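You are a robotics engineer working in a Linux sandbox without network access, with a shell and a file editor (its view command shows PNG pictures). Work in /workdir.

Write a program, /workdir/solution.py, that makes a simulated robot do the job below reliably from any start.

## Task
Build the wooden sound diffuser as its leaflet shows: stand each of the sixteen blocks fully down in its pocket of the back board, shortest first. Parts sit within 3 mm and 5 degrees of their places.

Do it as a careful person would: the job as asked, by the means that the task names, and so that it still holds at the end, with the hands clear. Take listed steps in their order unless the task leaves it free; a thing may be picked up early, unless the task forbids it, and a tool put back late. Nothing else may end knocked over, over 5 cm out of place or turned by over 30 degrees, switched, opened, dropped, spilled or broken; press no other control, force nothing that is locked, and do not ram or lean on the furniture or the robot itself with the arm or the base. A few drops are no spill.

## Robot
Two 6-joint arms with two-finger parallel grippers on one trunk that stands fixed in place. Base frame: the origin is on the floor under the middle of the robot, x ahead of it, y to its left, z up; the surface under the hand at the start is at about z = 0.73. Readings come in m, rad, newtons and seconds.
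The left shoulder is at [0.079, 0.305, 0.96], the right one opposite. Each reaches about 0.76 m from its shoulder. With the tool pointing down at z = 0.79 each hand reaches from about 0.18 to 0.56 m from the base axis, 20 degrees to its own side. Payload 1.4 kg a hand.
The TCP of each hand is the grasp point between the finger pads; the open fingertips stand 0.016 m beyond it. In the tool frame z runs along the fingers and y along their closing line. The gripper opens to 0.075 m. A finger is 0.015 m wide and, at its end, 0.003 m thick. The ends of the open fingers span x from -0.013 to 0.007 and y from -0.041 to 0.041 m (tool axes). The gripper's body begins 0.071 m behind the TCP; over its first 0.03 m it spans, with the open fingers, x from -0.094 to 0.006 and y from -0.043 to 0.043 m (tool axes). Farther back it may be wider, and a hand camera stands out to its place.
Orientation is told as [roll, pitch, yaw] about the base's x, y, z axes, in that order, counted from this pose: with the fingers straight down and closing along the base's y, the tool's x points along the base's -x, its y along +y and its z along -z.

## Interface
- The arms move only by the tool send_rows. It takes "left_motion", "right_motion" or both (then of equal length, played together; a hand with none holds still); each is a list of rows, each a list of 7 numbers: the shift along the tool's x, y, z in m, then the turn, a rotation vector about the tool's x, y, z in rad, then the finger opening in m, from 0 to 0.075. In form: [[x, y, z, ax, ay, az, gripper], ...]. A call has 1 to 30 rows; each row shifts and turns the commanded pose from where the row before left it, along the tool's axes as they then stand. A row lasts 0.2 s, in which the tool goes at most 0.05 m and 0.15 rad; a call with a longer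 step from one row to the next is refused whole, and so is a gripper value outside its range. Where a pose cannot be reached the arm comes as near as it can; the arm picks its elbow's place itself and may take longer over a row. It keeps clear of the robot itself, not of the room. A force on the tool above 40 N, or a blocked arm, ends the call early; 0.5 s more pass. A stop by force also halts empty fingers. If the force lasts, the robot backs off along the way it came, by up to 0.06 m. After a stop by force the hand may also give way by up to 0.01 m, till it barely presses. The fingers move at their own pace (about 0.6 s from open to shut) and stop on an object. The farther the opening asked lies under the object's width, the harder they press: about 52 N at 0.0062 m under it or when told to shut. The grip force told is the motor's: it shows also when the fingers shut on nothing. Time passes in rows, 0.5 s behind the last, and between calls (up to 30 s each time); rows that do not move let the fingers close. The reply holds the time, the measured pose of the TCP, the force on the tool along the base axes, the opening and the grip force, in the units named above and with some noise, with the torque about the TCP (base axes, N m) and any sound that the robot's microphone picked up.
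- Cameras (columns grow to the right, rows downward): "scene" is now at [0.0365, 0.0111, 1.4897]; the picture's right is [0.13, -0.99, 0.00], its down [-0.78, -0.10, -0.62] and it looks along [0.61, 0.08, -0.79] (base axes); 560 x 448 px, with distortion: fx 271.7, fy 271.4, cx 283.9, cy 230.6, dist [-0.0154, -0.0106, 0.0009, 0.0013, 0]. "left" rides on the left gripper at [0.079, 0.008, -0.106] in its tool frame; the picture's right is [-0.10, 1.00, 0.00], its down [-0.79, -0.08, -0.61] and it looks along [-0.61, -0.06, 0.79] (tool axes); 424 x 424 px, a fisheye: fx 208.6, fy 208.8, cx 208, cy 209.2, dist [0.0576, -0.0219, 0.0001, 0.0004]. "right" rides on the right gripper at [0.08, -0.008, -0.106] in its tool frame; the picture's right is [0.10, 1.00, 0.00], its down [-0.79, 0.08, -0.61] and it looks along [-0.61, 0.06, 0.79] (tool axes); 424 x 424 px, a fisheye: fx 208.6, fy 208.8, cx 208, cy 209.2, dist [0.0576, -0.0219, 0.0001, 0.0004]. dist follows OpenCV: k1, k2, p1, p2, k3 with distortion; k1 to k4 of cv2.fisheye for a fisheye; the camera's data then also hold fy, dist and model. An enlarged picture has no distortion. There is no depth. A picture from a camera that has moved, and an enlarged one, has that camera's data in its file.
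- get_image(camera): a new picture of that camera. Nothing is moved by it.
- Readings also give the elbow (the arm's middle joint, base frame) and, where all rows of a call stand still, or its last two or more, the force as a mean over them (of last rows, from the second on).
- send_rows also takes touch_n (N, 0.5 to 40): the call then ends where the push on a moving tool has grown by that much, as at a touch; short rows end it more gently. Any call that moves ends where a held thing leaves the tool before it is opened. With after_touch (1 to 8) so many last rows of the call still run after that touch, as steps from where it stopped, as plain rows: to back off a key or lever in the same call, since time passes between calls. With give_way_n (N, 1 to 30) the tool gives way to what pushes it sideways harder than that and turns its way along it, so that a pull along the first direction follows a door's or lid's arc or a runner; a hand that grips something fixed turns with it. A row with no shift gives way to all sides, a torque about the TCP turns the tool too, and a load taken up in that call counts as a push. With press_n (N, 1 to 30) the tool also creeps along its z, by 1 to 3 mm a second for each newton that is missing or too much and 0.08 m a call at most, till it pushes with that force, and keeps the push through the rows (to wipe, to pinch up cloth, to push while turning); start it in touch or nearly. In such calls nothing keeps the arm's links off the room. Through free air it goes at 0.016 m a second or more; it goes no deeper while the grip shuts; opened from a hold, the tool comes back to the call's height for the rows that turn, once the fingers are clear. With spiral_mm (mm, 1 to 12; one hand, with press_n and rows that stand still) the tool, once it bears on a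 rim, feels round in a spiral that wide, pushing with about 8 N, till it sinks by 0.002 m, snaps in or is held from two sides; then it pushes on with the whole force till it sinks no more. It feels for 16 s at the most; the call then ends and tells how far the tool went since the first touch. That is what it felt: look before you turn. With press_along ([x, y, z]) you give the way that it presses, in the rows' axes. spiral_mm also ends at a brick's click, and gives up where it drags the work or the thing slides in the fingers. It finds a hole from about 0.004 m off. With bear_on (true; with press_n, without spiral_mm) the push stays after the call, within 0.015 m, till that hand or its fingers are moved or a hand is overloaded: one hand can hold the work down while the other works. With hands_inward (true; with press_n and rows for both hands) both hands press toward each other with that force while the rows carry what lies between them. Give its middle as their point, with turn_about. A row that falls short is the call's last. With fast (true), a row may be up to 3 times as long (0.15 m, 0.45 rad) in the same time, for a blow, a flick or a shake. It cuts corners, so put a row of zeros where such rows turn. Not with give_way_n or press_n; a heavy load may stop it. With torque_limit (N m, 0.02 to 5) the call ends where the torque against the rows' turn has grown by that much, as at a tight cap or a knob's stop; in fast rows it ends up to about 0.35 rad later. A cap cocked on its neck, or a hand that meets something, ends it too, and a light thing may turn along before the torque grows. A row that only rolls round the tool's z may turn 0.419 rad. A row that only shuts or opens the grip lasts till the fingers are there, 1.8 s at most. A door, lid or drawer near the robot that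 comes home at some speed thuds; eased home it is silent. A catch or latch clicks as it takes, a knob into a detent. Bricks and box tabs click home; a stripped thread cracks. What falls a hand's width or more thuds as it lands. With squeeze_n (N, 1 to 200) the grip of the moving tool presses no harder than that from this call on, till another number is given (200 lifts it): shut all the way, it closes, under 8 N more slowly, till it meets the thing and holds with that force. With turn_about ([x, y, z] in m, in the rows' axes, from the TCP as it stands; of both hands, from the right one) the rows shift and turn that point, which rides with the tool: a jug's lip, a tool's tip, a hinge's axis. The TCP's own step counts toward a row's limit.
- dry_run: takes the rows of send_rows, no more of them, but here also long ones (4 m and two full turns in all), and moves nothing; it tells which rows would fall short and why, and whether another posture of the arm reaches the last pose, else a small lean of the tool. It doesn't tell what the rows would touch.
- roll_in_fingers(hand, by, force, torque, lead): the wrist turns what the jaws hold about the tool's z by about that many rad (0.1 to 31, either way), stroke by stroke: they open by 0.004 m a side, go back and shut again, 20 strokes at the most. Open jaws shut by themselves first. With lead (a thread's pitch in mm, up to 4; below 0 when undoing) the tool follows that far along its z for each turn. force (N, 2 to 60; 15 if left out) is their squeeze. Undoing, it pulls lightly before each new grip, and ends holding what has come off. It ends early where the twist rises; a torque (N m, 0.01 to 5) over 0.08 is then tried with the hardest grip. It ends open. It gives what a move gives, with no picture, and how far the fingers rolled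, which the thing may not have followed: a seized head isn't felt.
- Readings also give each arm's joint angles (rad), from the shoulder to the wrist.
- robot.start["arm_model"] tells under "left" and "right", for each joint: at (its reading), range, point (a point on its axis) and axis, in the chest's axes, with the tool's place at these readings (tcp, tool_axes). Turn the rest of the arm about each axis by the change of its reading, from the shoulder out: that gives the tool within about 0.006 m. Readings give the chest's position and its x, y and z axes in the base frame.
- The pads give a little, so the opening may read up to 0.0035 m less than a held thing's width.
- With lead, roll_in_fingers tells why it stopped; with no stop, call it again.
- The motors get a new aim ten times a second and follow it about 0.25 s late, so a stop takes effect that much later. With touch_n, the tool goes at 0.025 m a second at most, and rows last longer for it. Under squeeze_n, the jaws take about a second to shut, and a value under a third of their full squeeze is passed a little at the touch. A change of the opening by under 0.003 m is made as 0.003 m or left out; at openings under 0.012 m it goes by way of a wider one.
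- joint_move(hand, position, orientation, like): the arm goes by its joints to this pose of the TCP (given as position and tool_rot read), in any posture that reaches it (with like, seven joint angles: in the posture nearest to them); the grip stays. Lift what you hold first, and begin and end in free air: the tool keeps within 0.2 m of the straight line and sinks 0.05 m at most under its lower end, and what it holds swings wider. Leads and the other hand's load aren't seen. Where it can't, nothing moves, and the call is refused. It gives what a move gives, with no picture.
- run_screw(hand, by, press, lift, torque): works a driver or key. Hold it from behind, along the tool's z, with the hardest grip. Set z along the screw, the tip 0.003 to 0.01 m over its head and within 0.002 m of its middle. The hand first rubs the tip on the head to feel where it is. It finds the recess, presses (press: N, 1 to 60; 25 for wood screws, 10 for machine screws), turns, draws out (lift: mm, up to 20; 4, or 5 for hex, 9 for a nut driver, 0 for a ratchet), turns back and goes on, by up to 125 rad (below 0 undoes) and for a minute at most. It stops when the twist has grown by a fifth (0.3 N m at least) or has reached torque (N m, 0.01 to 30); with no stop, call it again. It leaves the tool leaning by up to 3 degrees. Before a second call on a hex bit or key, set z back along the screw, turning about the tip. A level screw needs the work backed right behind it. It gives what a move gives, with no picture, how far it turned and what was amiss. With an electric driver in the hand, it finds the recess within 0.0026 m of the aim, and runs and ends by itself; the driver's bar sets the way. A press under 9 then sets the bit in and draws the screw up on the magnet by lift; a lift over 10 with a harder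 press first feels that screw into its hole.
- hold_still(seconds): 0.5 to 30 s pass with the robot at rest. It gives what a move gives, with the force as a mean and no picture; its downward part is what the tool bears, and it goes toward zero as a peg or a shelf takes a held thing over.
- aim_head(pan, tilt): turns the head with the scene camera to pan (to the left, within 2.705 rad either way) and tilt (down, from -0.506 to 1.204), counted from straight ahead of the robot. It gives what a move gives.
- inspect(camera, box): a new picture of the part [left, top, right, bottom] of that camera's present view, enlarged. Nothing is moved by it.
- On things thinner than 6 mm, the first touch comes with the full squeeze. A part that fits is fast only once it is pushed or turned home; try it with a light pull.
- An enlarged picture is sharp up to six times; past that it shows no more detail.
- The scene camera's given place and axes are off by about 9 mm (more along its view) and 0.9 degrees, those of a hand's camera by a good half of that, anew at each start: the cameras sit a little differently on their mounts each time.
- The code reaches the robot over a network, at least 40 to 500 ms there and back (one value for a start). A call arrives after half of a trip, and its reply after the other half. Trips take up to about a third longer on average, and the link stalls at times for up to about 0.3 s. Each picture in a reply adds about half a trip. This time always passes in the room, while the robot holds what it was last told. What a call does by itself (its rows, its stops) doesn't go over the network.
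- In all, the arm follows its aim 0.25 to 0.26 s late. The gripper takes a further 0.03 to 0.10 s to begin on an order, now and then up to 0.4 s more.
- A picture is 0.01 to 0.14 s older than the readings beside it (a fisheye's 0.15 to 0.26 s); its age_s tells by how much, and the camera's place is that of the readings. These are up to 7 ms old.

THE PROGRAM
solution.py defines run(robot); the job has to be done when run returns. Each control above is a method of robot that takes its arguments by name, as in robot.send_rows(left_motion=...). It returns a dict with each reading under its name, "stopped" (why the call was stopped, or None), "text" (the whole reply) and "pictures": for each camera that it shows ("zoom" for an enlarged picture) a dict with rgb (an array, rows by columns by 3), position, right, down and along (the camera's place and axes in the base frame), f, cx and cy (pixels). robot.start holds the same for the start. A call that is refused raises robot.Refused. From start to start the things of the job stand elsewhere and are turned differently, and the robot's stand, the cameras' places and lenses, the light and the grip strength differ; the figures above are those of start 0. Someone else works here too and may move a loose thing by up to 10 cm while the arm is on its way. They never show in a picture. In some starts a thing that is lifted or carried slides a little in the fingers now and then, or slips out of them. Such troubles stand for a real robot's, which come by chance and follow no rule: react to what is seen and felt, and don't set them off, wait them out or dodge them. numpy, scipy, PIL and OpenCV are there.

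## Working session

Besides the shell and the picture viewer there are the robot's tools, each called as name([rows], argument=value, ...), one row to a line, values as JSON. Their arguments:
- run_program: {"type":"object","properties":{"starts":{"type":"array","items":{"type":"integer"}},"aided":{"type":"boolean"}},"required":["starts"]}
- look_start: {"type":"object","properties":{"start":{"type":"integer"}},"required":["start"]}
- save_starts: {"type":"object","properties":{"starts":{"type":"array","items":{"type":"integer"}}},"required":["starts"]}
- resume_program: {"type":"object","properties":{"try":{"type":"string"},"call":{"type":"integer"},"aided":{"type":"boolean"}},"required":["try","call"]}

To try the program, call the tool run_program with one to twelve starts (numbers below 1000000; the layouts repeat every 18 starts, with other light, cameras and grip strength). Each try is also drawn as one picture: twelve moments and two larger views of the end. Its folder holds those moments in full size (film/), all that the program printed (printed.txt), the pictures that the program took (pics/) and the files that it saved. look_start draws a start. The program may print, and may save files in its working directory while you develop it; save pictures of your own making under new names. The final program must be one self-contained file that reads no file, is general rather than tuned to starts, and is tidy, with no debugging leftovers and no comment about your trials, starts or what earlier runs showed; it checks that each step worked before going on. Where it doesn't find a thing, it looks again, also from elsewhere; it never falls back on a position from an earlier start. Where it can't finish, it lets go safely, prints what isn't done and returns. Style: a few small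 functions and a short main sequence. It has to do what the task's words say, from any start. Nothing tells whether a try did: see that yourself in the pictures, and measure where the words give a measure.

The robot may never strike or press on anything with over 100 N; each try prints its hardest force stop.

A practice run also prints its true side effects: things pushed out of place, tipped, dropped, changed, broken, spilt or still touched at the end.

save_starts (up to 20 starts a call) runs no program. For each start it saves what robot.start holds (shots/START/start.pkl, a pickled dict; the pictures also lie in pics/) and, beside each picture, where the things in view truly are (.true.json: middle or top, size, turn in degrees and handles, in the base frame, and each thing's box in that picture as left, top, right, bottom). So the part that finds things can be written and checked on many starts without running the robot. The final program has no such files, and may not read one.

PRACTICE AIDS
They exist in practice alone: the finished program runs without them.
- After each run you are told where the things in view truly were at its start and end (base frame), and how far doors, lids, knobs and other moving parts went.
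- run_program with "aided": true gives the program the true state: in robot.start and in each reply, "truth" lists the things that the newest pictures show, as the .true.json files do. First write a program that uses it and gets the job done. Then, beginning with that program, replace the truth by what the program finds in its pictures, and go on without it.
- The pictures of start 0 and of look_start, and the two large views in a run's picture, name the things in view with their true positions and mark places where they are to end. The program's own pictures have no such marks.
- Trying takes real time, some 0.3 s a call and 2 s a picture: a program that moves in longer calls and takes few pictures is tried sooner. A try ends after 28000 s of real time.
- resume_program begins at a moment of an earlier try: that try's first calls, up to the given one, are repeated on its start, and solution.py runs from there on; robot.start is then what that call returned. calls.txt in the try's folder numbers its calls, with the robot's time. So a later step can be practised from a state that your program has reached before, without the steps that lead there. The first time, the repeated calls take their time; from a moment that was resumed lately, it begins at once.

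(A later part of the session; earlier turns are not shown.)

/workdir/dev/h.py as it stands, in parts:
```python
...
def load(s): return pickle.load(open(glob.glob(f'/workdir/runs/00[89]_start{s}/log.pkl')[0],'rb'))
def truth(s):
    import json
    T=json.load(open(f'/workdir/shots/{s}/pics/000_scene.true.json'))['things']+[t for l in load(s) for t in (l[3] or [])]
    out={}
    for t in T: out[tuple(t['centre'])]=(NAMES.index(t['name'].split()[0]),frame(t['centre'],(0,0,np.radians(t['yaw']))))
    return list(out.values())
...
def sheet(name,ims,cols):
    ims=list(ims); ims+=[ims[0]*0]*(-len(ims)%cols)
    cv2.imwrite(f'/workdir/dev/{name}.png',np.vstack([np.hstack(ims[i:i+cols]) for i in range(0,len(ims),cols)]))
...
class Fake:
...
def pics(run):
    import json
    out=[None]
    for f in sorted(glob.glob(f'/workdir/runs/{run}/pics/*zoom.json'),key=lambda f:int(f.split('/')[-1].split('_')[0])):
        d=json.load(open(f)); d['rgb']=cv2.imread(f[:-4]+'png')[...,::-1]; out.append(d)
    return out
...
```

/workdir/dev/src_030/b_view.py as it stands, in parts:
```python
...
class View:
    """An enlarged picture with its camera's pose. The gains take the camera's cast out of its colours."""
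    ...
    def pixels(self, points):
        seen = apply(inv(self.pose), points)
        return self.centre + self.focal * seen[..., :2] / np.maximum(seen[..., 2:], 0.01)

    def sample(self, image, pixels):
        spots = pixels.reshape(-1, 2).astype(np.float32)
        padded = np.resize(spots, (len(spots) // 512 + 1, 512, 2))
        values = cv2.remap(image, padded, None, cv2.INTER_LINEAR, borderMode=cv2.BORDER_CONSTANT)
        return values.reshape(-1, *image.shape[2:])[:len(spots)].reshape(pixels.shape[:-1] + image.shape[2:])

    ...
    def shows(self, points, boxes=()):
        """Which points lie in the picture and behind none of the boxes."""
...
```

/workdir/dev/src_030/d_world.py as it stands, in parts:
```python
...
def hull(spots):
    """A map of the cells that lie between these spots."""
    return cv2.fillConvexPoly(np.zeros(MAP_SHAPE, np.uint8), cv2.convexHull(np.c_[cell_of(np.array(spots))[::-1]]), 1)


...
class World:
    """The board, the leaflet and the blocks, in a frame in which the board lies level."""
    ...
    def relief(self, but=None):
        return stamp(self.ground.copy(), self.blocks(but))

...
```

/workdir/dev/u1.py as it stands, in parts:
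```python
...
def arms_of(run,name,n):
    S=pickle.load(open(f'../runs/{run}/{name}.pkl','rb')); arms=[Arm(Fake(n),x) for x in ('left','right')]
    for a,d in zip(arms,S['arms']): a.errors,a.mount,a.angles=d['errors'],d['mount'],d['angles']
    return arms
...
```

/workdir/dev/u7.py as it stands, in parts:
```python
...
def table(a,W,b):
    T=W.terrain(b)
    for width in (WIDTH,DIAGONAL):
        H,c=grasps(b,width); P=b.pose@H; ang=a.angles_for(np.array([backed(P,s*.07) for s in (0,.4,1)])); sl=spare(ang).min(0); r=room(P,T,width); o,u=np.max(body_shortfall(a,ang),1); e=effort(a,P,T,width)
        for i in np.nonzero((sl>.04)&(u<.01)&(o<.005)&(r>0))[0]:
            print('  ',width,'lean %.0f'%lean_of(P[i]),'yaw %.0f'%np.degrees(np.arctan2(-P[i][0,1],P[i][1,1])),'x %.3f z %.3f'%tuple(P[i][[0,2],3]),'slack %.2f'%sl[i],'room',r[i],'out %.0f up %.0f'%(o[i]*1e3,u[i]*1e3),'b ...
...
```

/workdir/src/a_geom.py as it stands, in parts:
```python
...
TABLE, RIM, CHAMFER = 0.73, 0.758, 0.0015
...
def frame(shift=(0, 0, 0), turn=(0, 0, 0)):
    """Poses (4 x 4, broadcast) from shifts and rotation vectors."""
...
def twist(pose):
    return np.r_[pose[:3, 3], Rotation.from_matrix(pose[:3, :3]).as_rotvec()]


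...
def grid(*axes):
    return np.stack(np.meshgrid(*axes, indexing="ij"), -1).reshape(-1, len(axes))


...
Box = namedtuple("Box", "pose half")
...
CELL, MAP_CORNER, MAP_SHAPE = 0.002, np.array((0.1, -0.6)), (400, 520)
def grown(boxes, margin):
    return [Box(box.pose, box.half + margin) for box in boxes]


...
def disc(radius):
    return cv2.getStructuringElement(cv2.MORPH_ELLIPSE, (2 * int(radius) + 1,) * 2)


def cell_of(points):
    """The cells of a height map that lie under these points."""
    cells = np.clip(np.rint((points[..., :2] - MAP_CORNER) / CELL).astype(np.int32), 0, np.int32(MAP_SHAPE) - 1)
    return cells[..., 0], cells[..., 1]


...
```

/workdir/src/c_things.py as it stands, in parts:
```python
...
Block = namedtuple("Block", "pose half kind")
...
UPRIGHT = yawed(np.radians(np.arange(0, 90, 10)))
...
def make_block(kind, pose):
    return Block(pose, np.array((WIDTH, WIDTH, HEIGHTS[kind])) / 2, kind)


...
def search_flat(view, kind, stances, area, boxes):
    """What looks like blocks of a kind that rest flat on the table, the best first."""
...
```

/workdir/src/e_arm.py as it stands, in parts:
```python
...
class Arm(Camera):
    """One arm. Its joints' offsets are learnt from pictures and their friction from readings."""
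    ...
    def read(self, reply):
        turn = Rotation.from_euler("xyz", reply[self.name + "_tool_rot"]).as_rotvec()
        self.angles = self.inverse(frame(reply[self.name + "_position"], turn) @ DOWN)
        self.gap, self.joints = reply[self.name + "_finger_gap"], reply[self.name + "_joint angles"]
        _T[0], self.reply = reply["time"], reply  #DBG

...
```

View /workdir/dev/z.png

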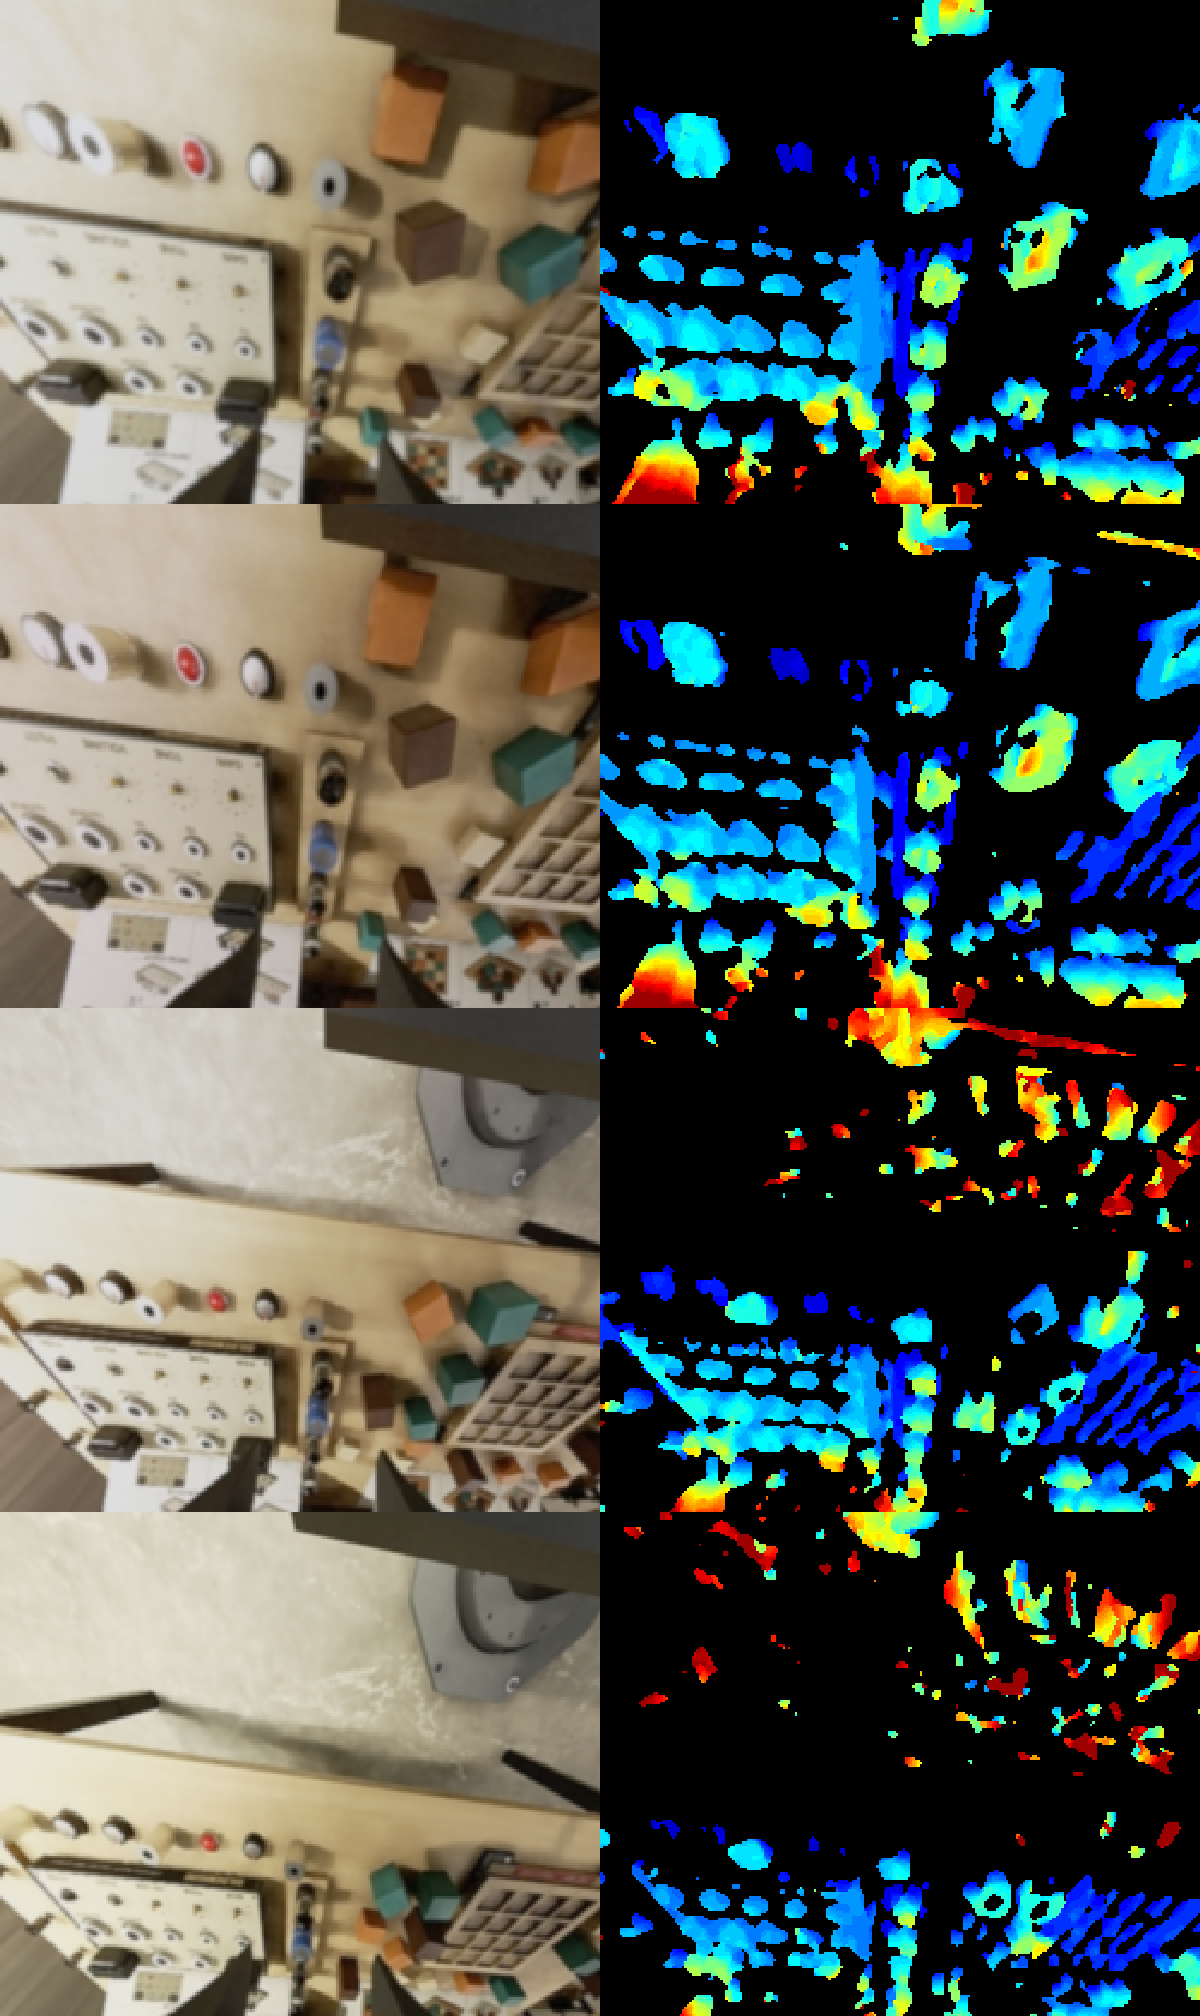

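```bash
cd /workdir/dev; cat > s3.py <<'E'
from h import *
import u7
def stereo(views,boxes,thr=0.5):
    first,eye=views[0],views[0].pose[:3,3]
    cells=grid(*(MAP_CORNER[i]+CELL*np.arange(MAP_SHAPE[i]) for i in range(2)),[TABLE]).reshape(*MAP_SHAPE,3)
    tone=first.sample(first.tone,first.pixels(cells))
    shares=1/np.linspace(0.3,1.7,81); costs=[]
    for share in shares:
        points=eye+share*(cells-eye); cost=0
        for v in views[1:]:
            d=v.sample(v.tone,v.pixels(points))-tone
            cost=cost+np.minimum(norm(d-0.7*cv2.blur(d,(25,25)),axis=2),2.5)
        costs.append(cv2.GaussianBlur(cost,(0,0),2))
    costs=np.array(costs)
    points=eye+shares[costs.argmin(0),None]*(cells-eye)
    good=(costs[shares>0.97].min(0)-costs.min(0)>thr)&first.shows(cells,grown(boxes,0.004))&views[1].shows(points)&views[2].shows(points)
    heights=np.full(MAP_SHAPE,TABLE,np.float32); np.maximum.at(heights,cell_of(points[good]),points[good,2])
    return heights,costs.min(0)
def col(H): 
    im=cv2.applyColorMap(np.uint8(np.clip((H-TABLE)/0.16,0,1)*255),cv2.COLORMAP_JET); im[H<TABLE+.002]=0
    return im
def world_of(S):
    d=S['world']; W=World(d['board'],Box(*d['leaflet'])); W.loose=[Block(*b) for b in d['loose']]; return W
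if __name__=='__main__':
  ims=[]
  for run in ('032_start130','032_start166','032_start109','032_start99'):
    S=pickle.load(open(f'/workdir/runs/{run}/st_end.pkl','rb')); P=pics(run); V=[]; B=[]; W=world_of(S)
    for name,n,pose,gains,boxes,score in S['views']:
        v=View(P[n],gains); v.pose=pose; V.append(v); B.append([Box(*b) for b in boxes])
    row=[]
    for i in (7,10,1):
        t=time.time(); H,c=stereo([V[i],V[i-1],V[i+1]],W.boxes()+B[i]); print(time.time()-t)
        im=col(H); im[(W.relief()>TABLE+.003)&(H<TABLE+.002)]=90
        im=im[:330,:200] if i>5 else im[:330,-200:]
        row.append(cv2.resize(im[::-1,::-1],None,fx=1.5,fy=1.5,interpolation=cv2.INTER_NEAREST))
    ims+=row
  sheet('z',ims,6)
E
python s3.py
```

```text
3.4720492362976074
3.5188722610473633
3.482666492462158
3.624535322189331
3.52936053276062
3.457005023956299
3.6069681644439697
3.7294723987579346
3.7431564331054688
3.7236154079437256
3.733208179473877
3.4440410137176514
```

View /workdir/dev/z.png

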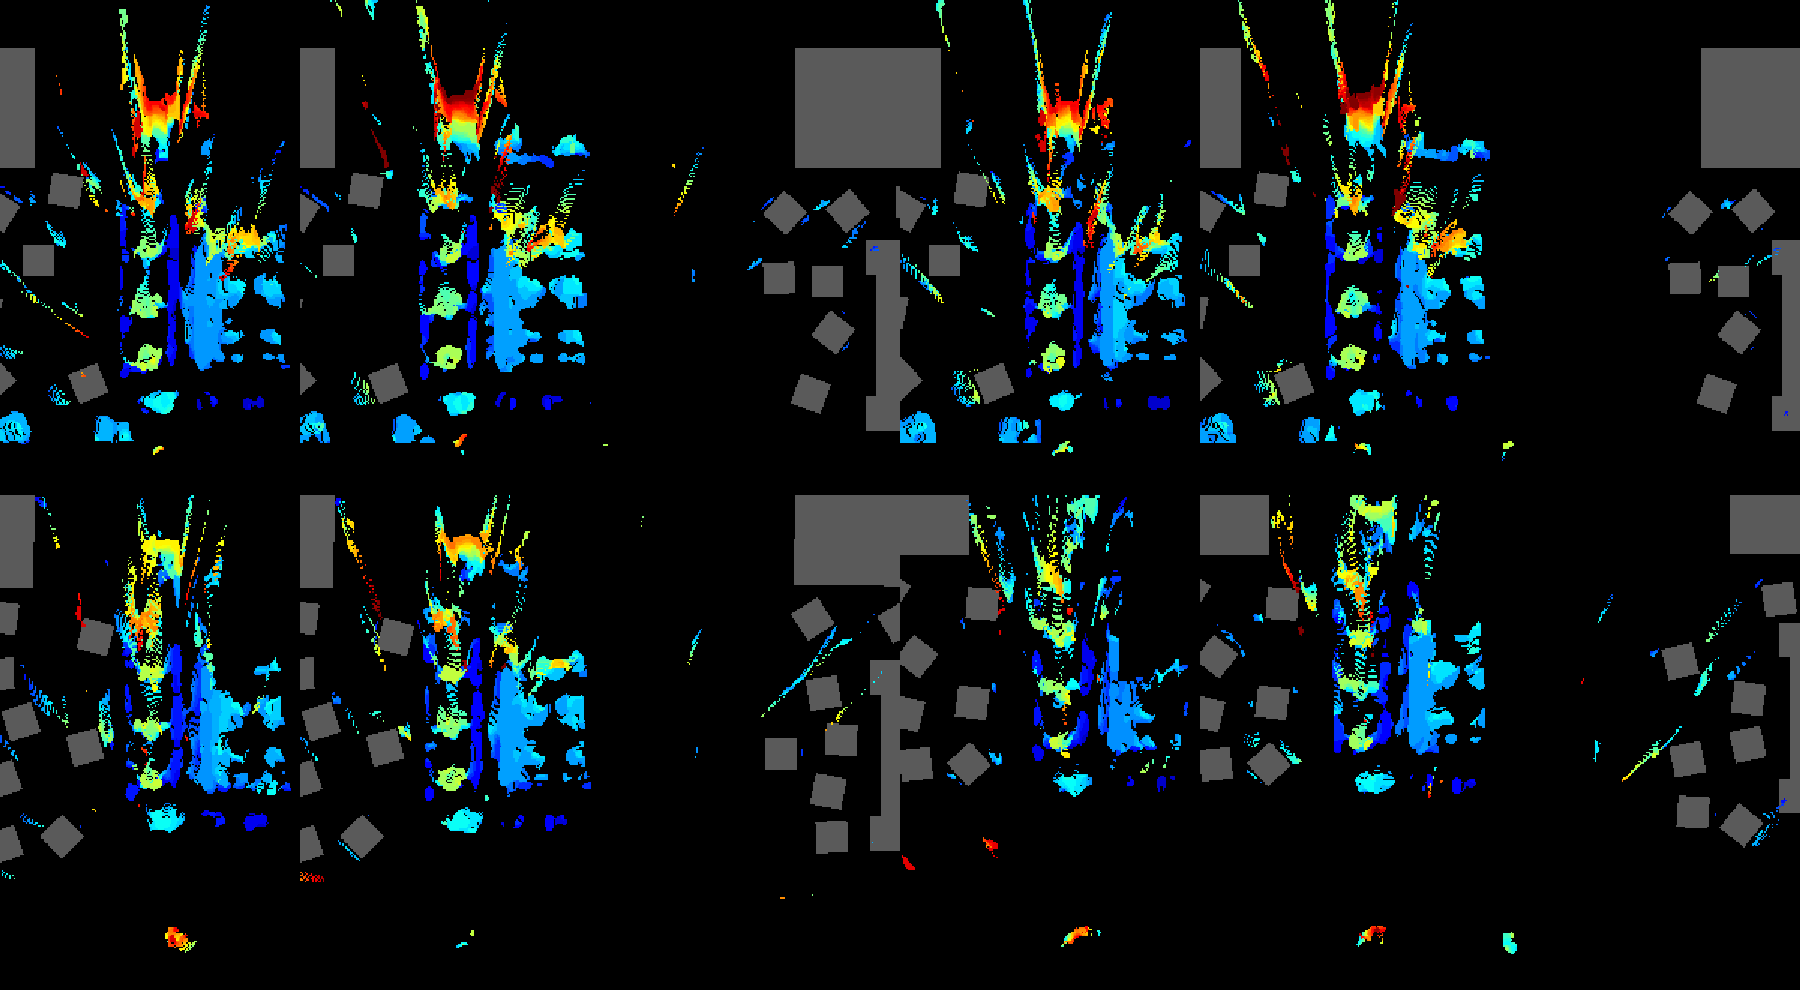

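```bash
cd /workdir/dev; cat > s4.py <<'E'
from h import *
import u7
from s3 import col,world_of
CELLS=grid(*(MAP_CORNER[i]+CELL*np.arange(MAP_SHAPE[i]) for i in range(2)),[TABLE]).reshape(*MAP_SHAPE,3)
def volume(views,blur=1.5):
    first,eye=views[0],views[0].pose[:3,3]; cells=CELLS
    tone=first.sample(first.tone,first.pixels(cells))
    shares=1/np.linspace(0.3,1.7,81); costs=[]
    for share in shares:
        points=eye+share*(cells-eye); cost=0
        for v in views[1:]:
            d=v.sample(v.tone,v.pixels(points))-tone
            cost=cost+np.minimum(norm(d-0.7*cv2.blur(d,(25,25)),axis=2),2.5)
        costs.append(cv2.GaussianBlur(cost,(0,0),blur))
    costs=np.array(costs)
    return eye+shares[costs.argmin(0),None]*(cells-eye),costs.min(0),costs[shares>0.97].min(0)
def heights_of(views,boxes,vol,ratio,thr):
    points,best,low=vol; first=views[0]
    good=(best<ratio*low-thr)&first.shows(CELLS,grown(boxes,0.004))&views[1].shows(points)&views[2].shows(points)&(CELLS[...,0]<first.pose[0,3]+first.pose[2,3]-TABLE)
    heights=np.full(MAP_SHAPE,TABLE,np.float32); np.maximum.at(heights,cell_of(points[good]),points[good,2])
    return cv2.medianBlur(heights,5)
if __name__=='__main__':
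  ims=[]; out={}
  for run in ('032_start130','032_start166','032_start109','032_start99'):
    S=pickle.load(open(f'/workdir/runs/{run}/st_end.pkl','rb')); P=pics(run); V=[]; B=[]; W=world_of(S)
    for name,n,pose,gains,boxes,score in S['views']:
        v=View(P[n],gains); v.pose=pose; V.append(v); B.append([Box(*b) for b in boxes])
    for i in (7,10):
      vs=[V[i],V[i-1],V[i+1]]; vol=volume(vs)
      for ratio,thr in ((1,.5),(.7,.2),(.55,.1)):
        H=heights_of(vs,W.boxes()+B[i],vol,ratio,thr); out[run,i,ratio]=H
        im=col(H); im[(W.relief()>TABLE+.003)&(H<TABLE+.002)]=90
        ims.append(cv2.resize(im[:250,30:180][::-1,::-1],None,fx=2,fy=2,interpolation=cv2.INTER_NEAREST))
  sheet('z',ims,6); pickle.dump(out,open('stereo.pkl','wb'))
E
python s4.py
```

```text
(no output)
```

View /workdir/dev/z.png

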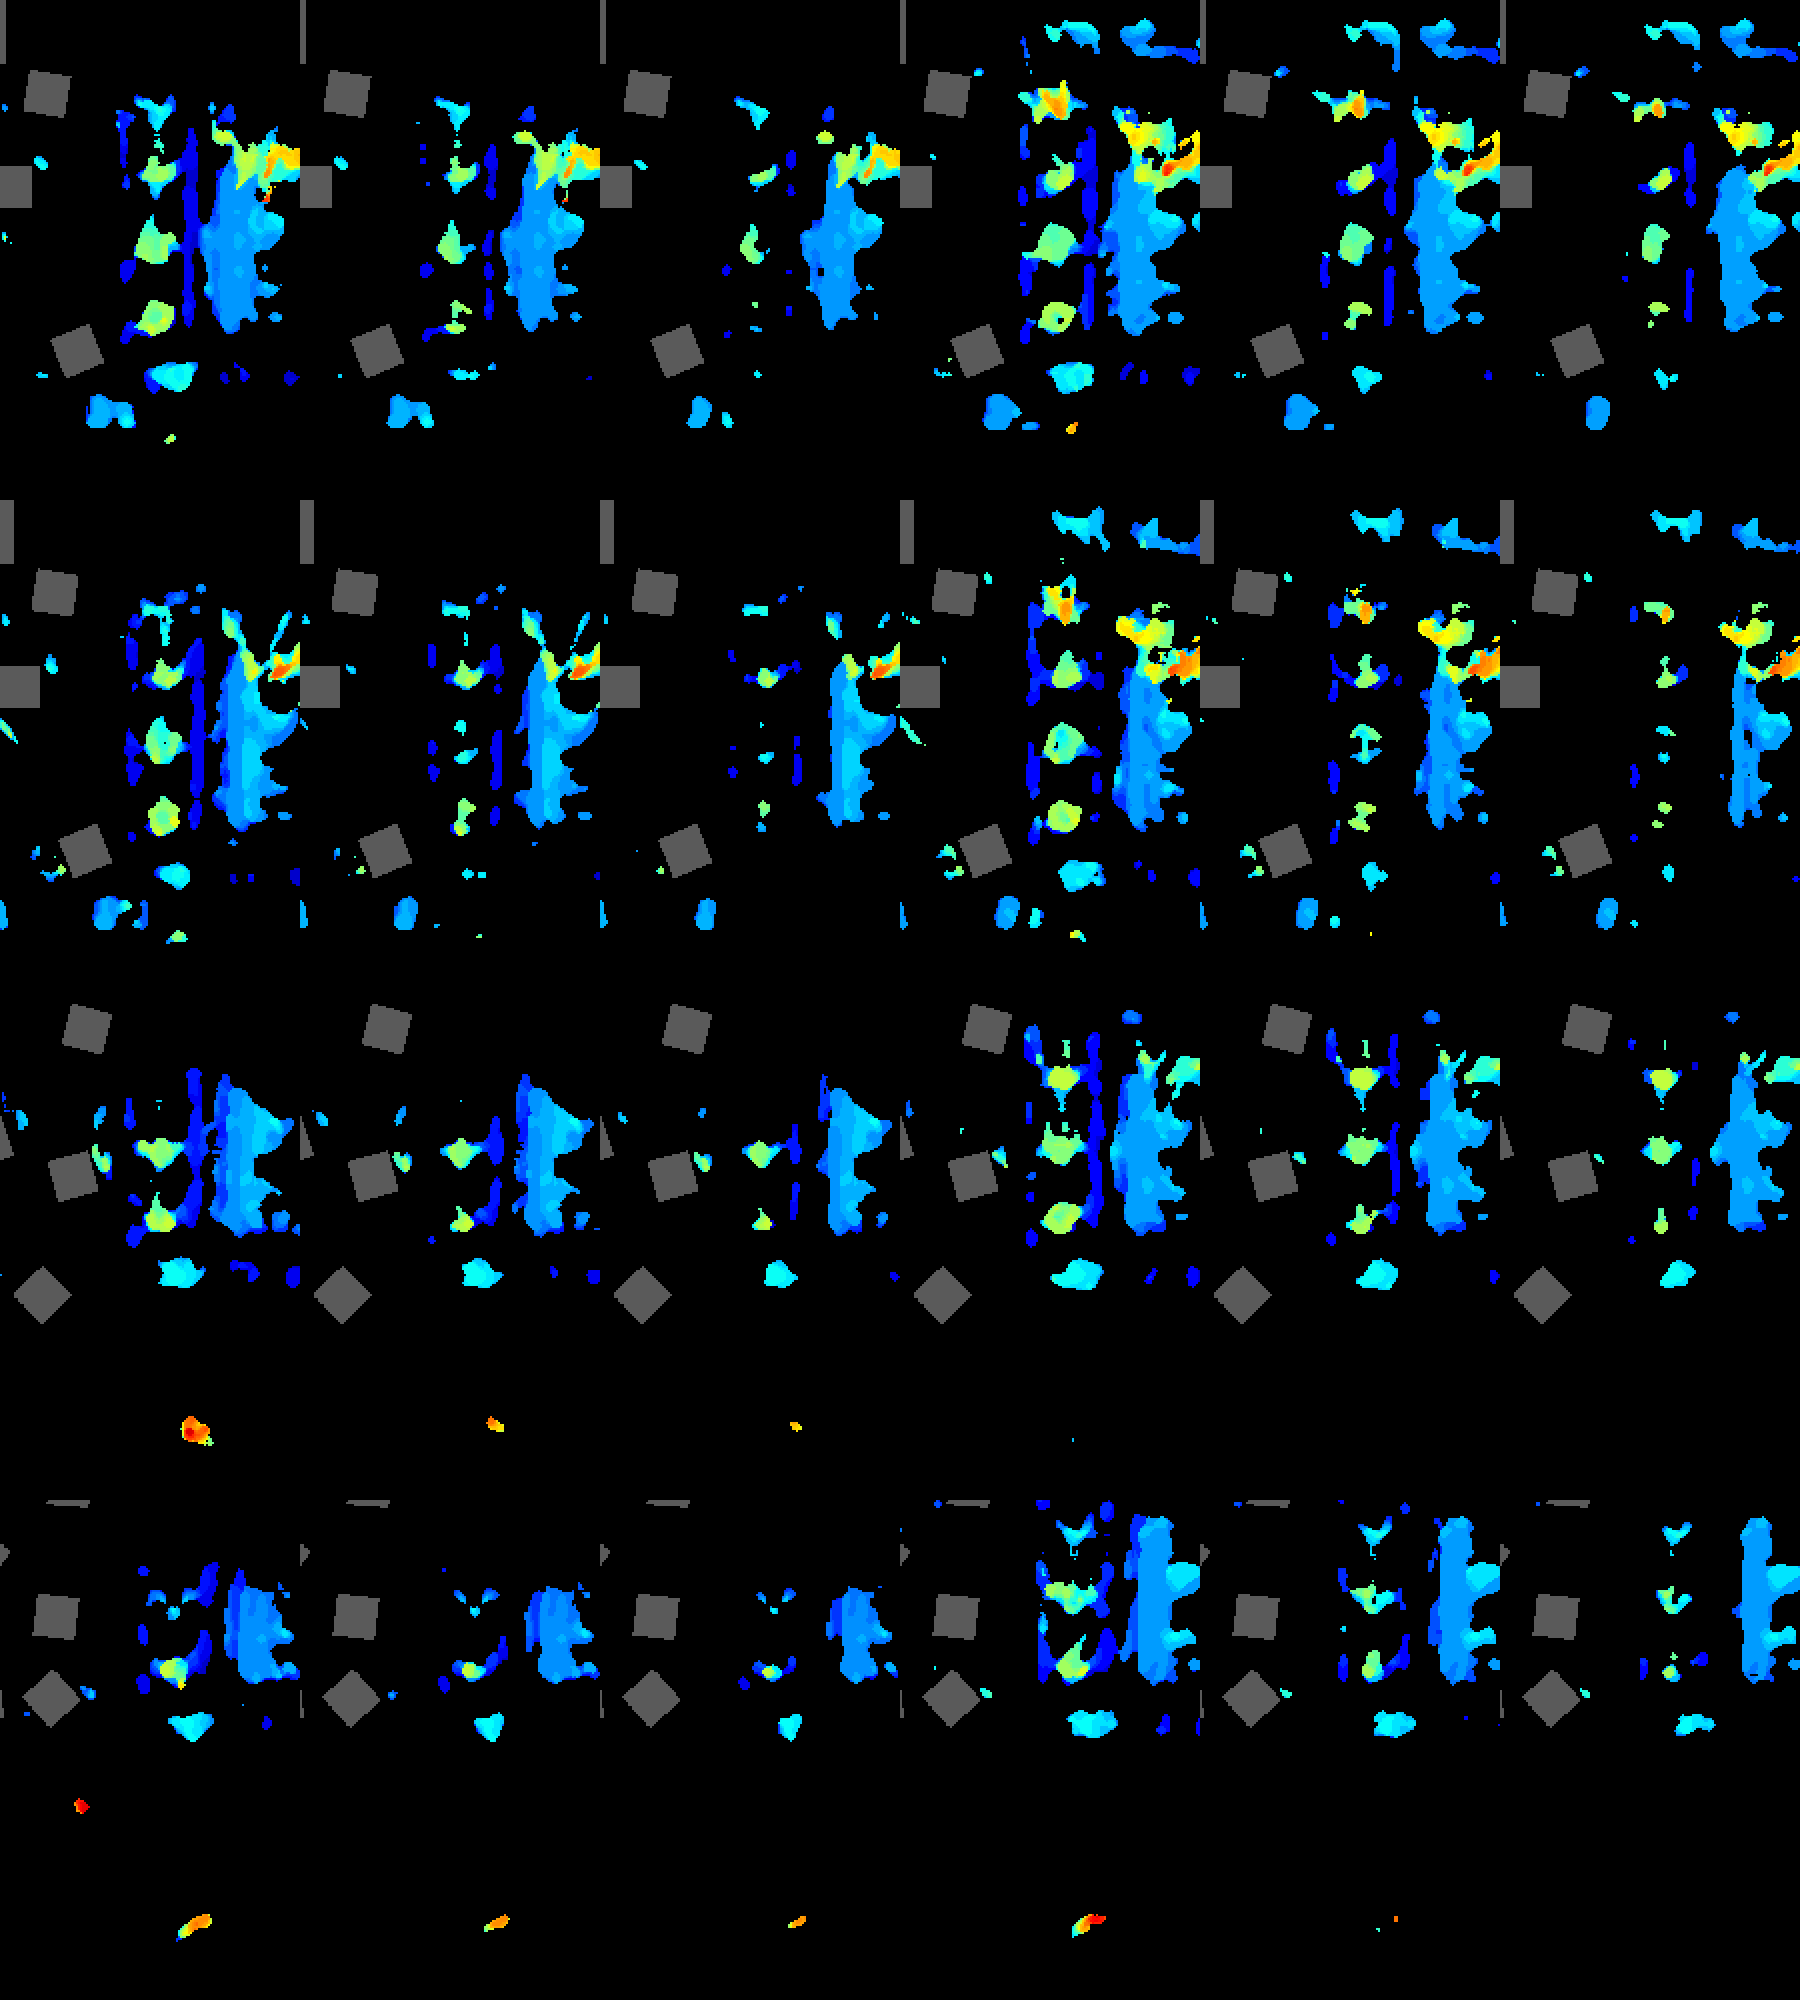

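```bash
cd /workdir/dev; cat > s5.py <<'E'
from h import *
import u7
from s3 import world_of
from u1 import arms_of
M=pickle.load(open('stereo.pkl','rb'))
for run in ('032_start130','032_start166'):
    S=pickle.load(open(f'/workdir/runs/{run}/st_end.pkl','rb')); P=pics(run)
    name,n,pose,gains,boxes,score=S['views'][7]; v=View(P[n],gains); v.pose=pose
    for i in (7,10):
        W=world_of(S); arms=arms_of(S,4) if 0 else [Arm(Fake(4),x) for x in ('left','right')]
        for a,d in zip(arms,S['arms']): a.errors=d['errors']; a.mount=d['mount']
        H=M[run,i,1].copy(); H[:45]=TABLE
        kit=hull([b.pose[:2,3] for b in W.loose]+[(0.185,-0.373),(0.19,-0.25)]); H[cv2.dilate(kit,disc(0.035/CELL))>0]=TABLE
        W.ground=np.maximum(W.ground,H)
        f=search_flat(v,1,UPRIGHT,np.array([(.16,.22),(-.42,-.33)]),W.boxes()); b=f[0].block; W.loose.append(b)
        print(run,i,b.pose[:3,3],np.degrees(twist(b.pose)[5]),'valve top',H[80:110,75:110].max()); u7.table(arms[1],W,b)
E
head -20 u1.py; python s5.py
```

```text
from t3 import *
def arms_of(run,name,n):
    S=pickle.load(open(f'../runs/{run}/{name}.pkl','rb')); arms=[Arm(Fake(n),x) for x in ('left','right')]
    for a,d in zip(arms,S['arms']): a.errors,a.mount,a.angles=d['errors'],d['mount'],d['angles']
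    return arms
if __name__=='__main__':
    run='028_start94'; W=world_of(run,'st_m138'); a=arms_of(run,'st_m138',4)[1]; print(W.board[:3,3],np.degrees(a.errors[:6]),a.errors[6:])
    b=min(W.loose,key=lambda b:b.pose[1,3]); print(b.pose[:3,3],np.degrees(twist(b.pose)[5])); W.loose=[x for x in W.loose if x is b or norm(x.pose[:2,3]-b.pose[:2,3])>.1]
    T=W.terrain(b)
    for width in (WIDTH,DIAGONAL):
        H,c=grasps(b,width); P=b.pose@H; ang=a.angles_for(np.array([backed(P,s*.07) for s in (0,.4,1)])); sl=spare(ang).min(0); r=room(P,T,width)
        for i in np.nonzero((sl>.04)&(r>0))[0]:
            o=[]
            for A in (ang[:,i],ang[:,i]+a.errors[:6]):
                x,y,z=np.moveaxis(apply(a.forward(A),hand_points(DIAGONAL)),-1,0)
                o.append('plate %.0f shoulder %.0f'%(1e3*(x[(z<PLATE_TOP)&(z>PLATE_UNDERSIDE)].min()-PLATE_EDGE),1e3*np.hypot(x-a.root[0],y-a.root[1]).min()))
            if float(o[0].split()[1])>-15: print(width,'lean %.0f'%lean_of(P[i]),'yaw %.0f'%np.degrees(np.arctan2(-P[i][0,1],P[i][1,1])),'z %.3f'%P[i][2,3],'slack %.2f'%sl[i],r[i],o,bool(blind(a,P[i:i+1])[0]))Traceback (most recent call last):
  File "/workdir/dev/s5.py", line 15, in <module>
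    f=search_flat(v,1,UPRIGHT,np.array([(.16,.22),(-.42,-.33)]),W.boxes()); b=f[0].block; W.loose.append(b)
                                                                              ~^^^
IndexError: list index out of range
```

```bash
cd /workdir/dev; python - <<'E'
s=open('s5.py').read()
s=s.replace("f=search_flat(v,1,UPRIGHT,np.array([(.16,.22),(-.42,-.33)]),W.boxes()); b=f[0].block; W.loose.append(b)",
"b=[make_block(k,T) for k,T in truth(4) if T[1,3]<-.36 and T[0,3]<.2][0]; TC=pickle.load(open('truecam.pkl','rb')); b=b._replace(pose=W.board@inv(frame((*TC[4][1][:2,3],RIM)))@b.pose); W.loose.append(b)")
open('s5.py','w').write(s)
E
python s5.py
```

```text
032_start130 7 [ 0.183 -0.359  0.755] -0.04041317582788823 valve top 0.82625777
032_start130 10 [ 0.183 -0.359  0.755] -0.04041317582788823 valve top 0.82126313
032_start166 7 [ 0.184 -0.367  0.755] 0.019945967229538997 valve top 0.8262352
032_start166 10 [ 0.184 -0.367  0.755] 0.019945967229538997 valve top 0.82580596
```

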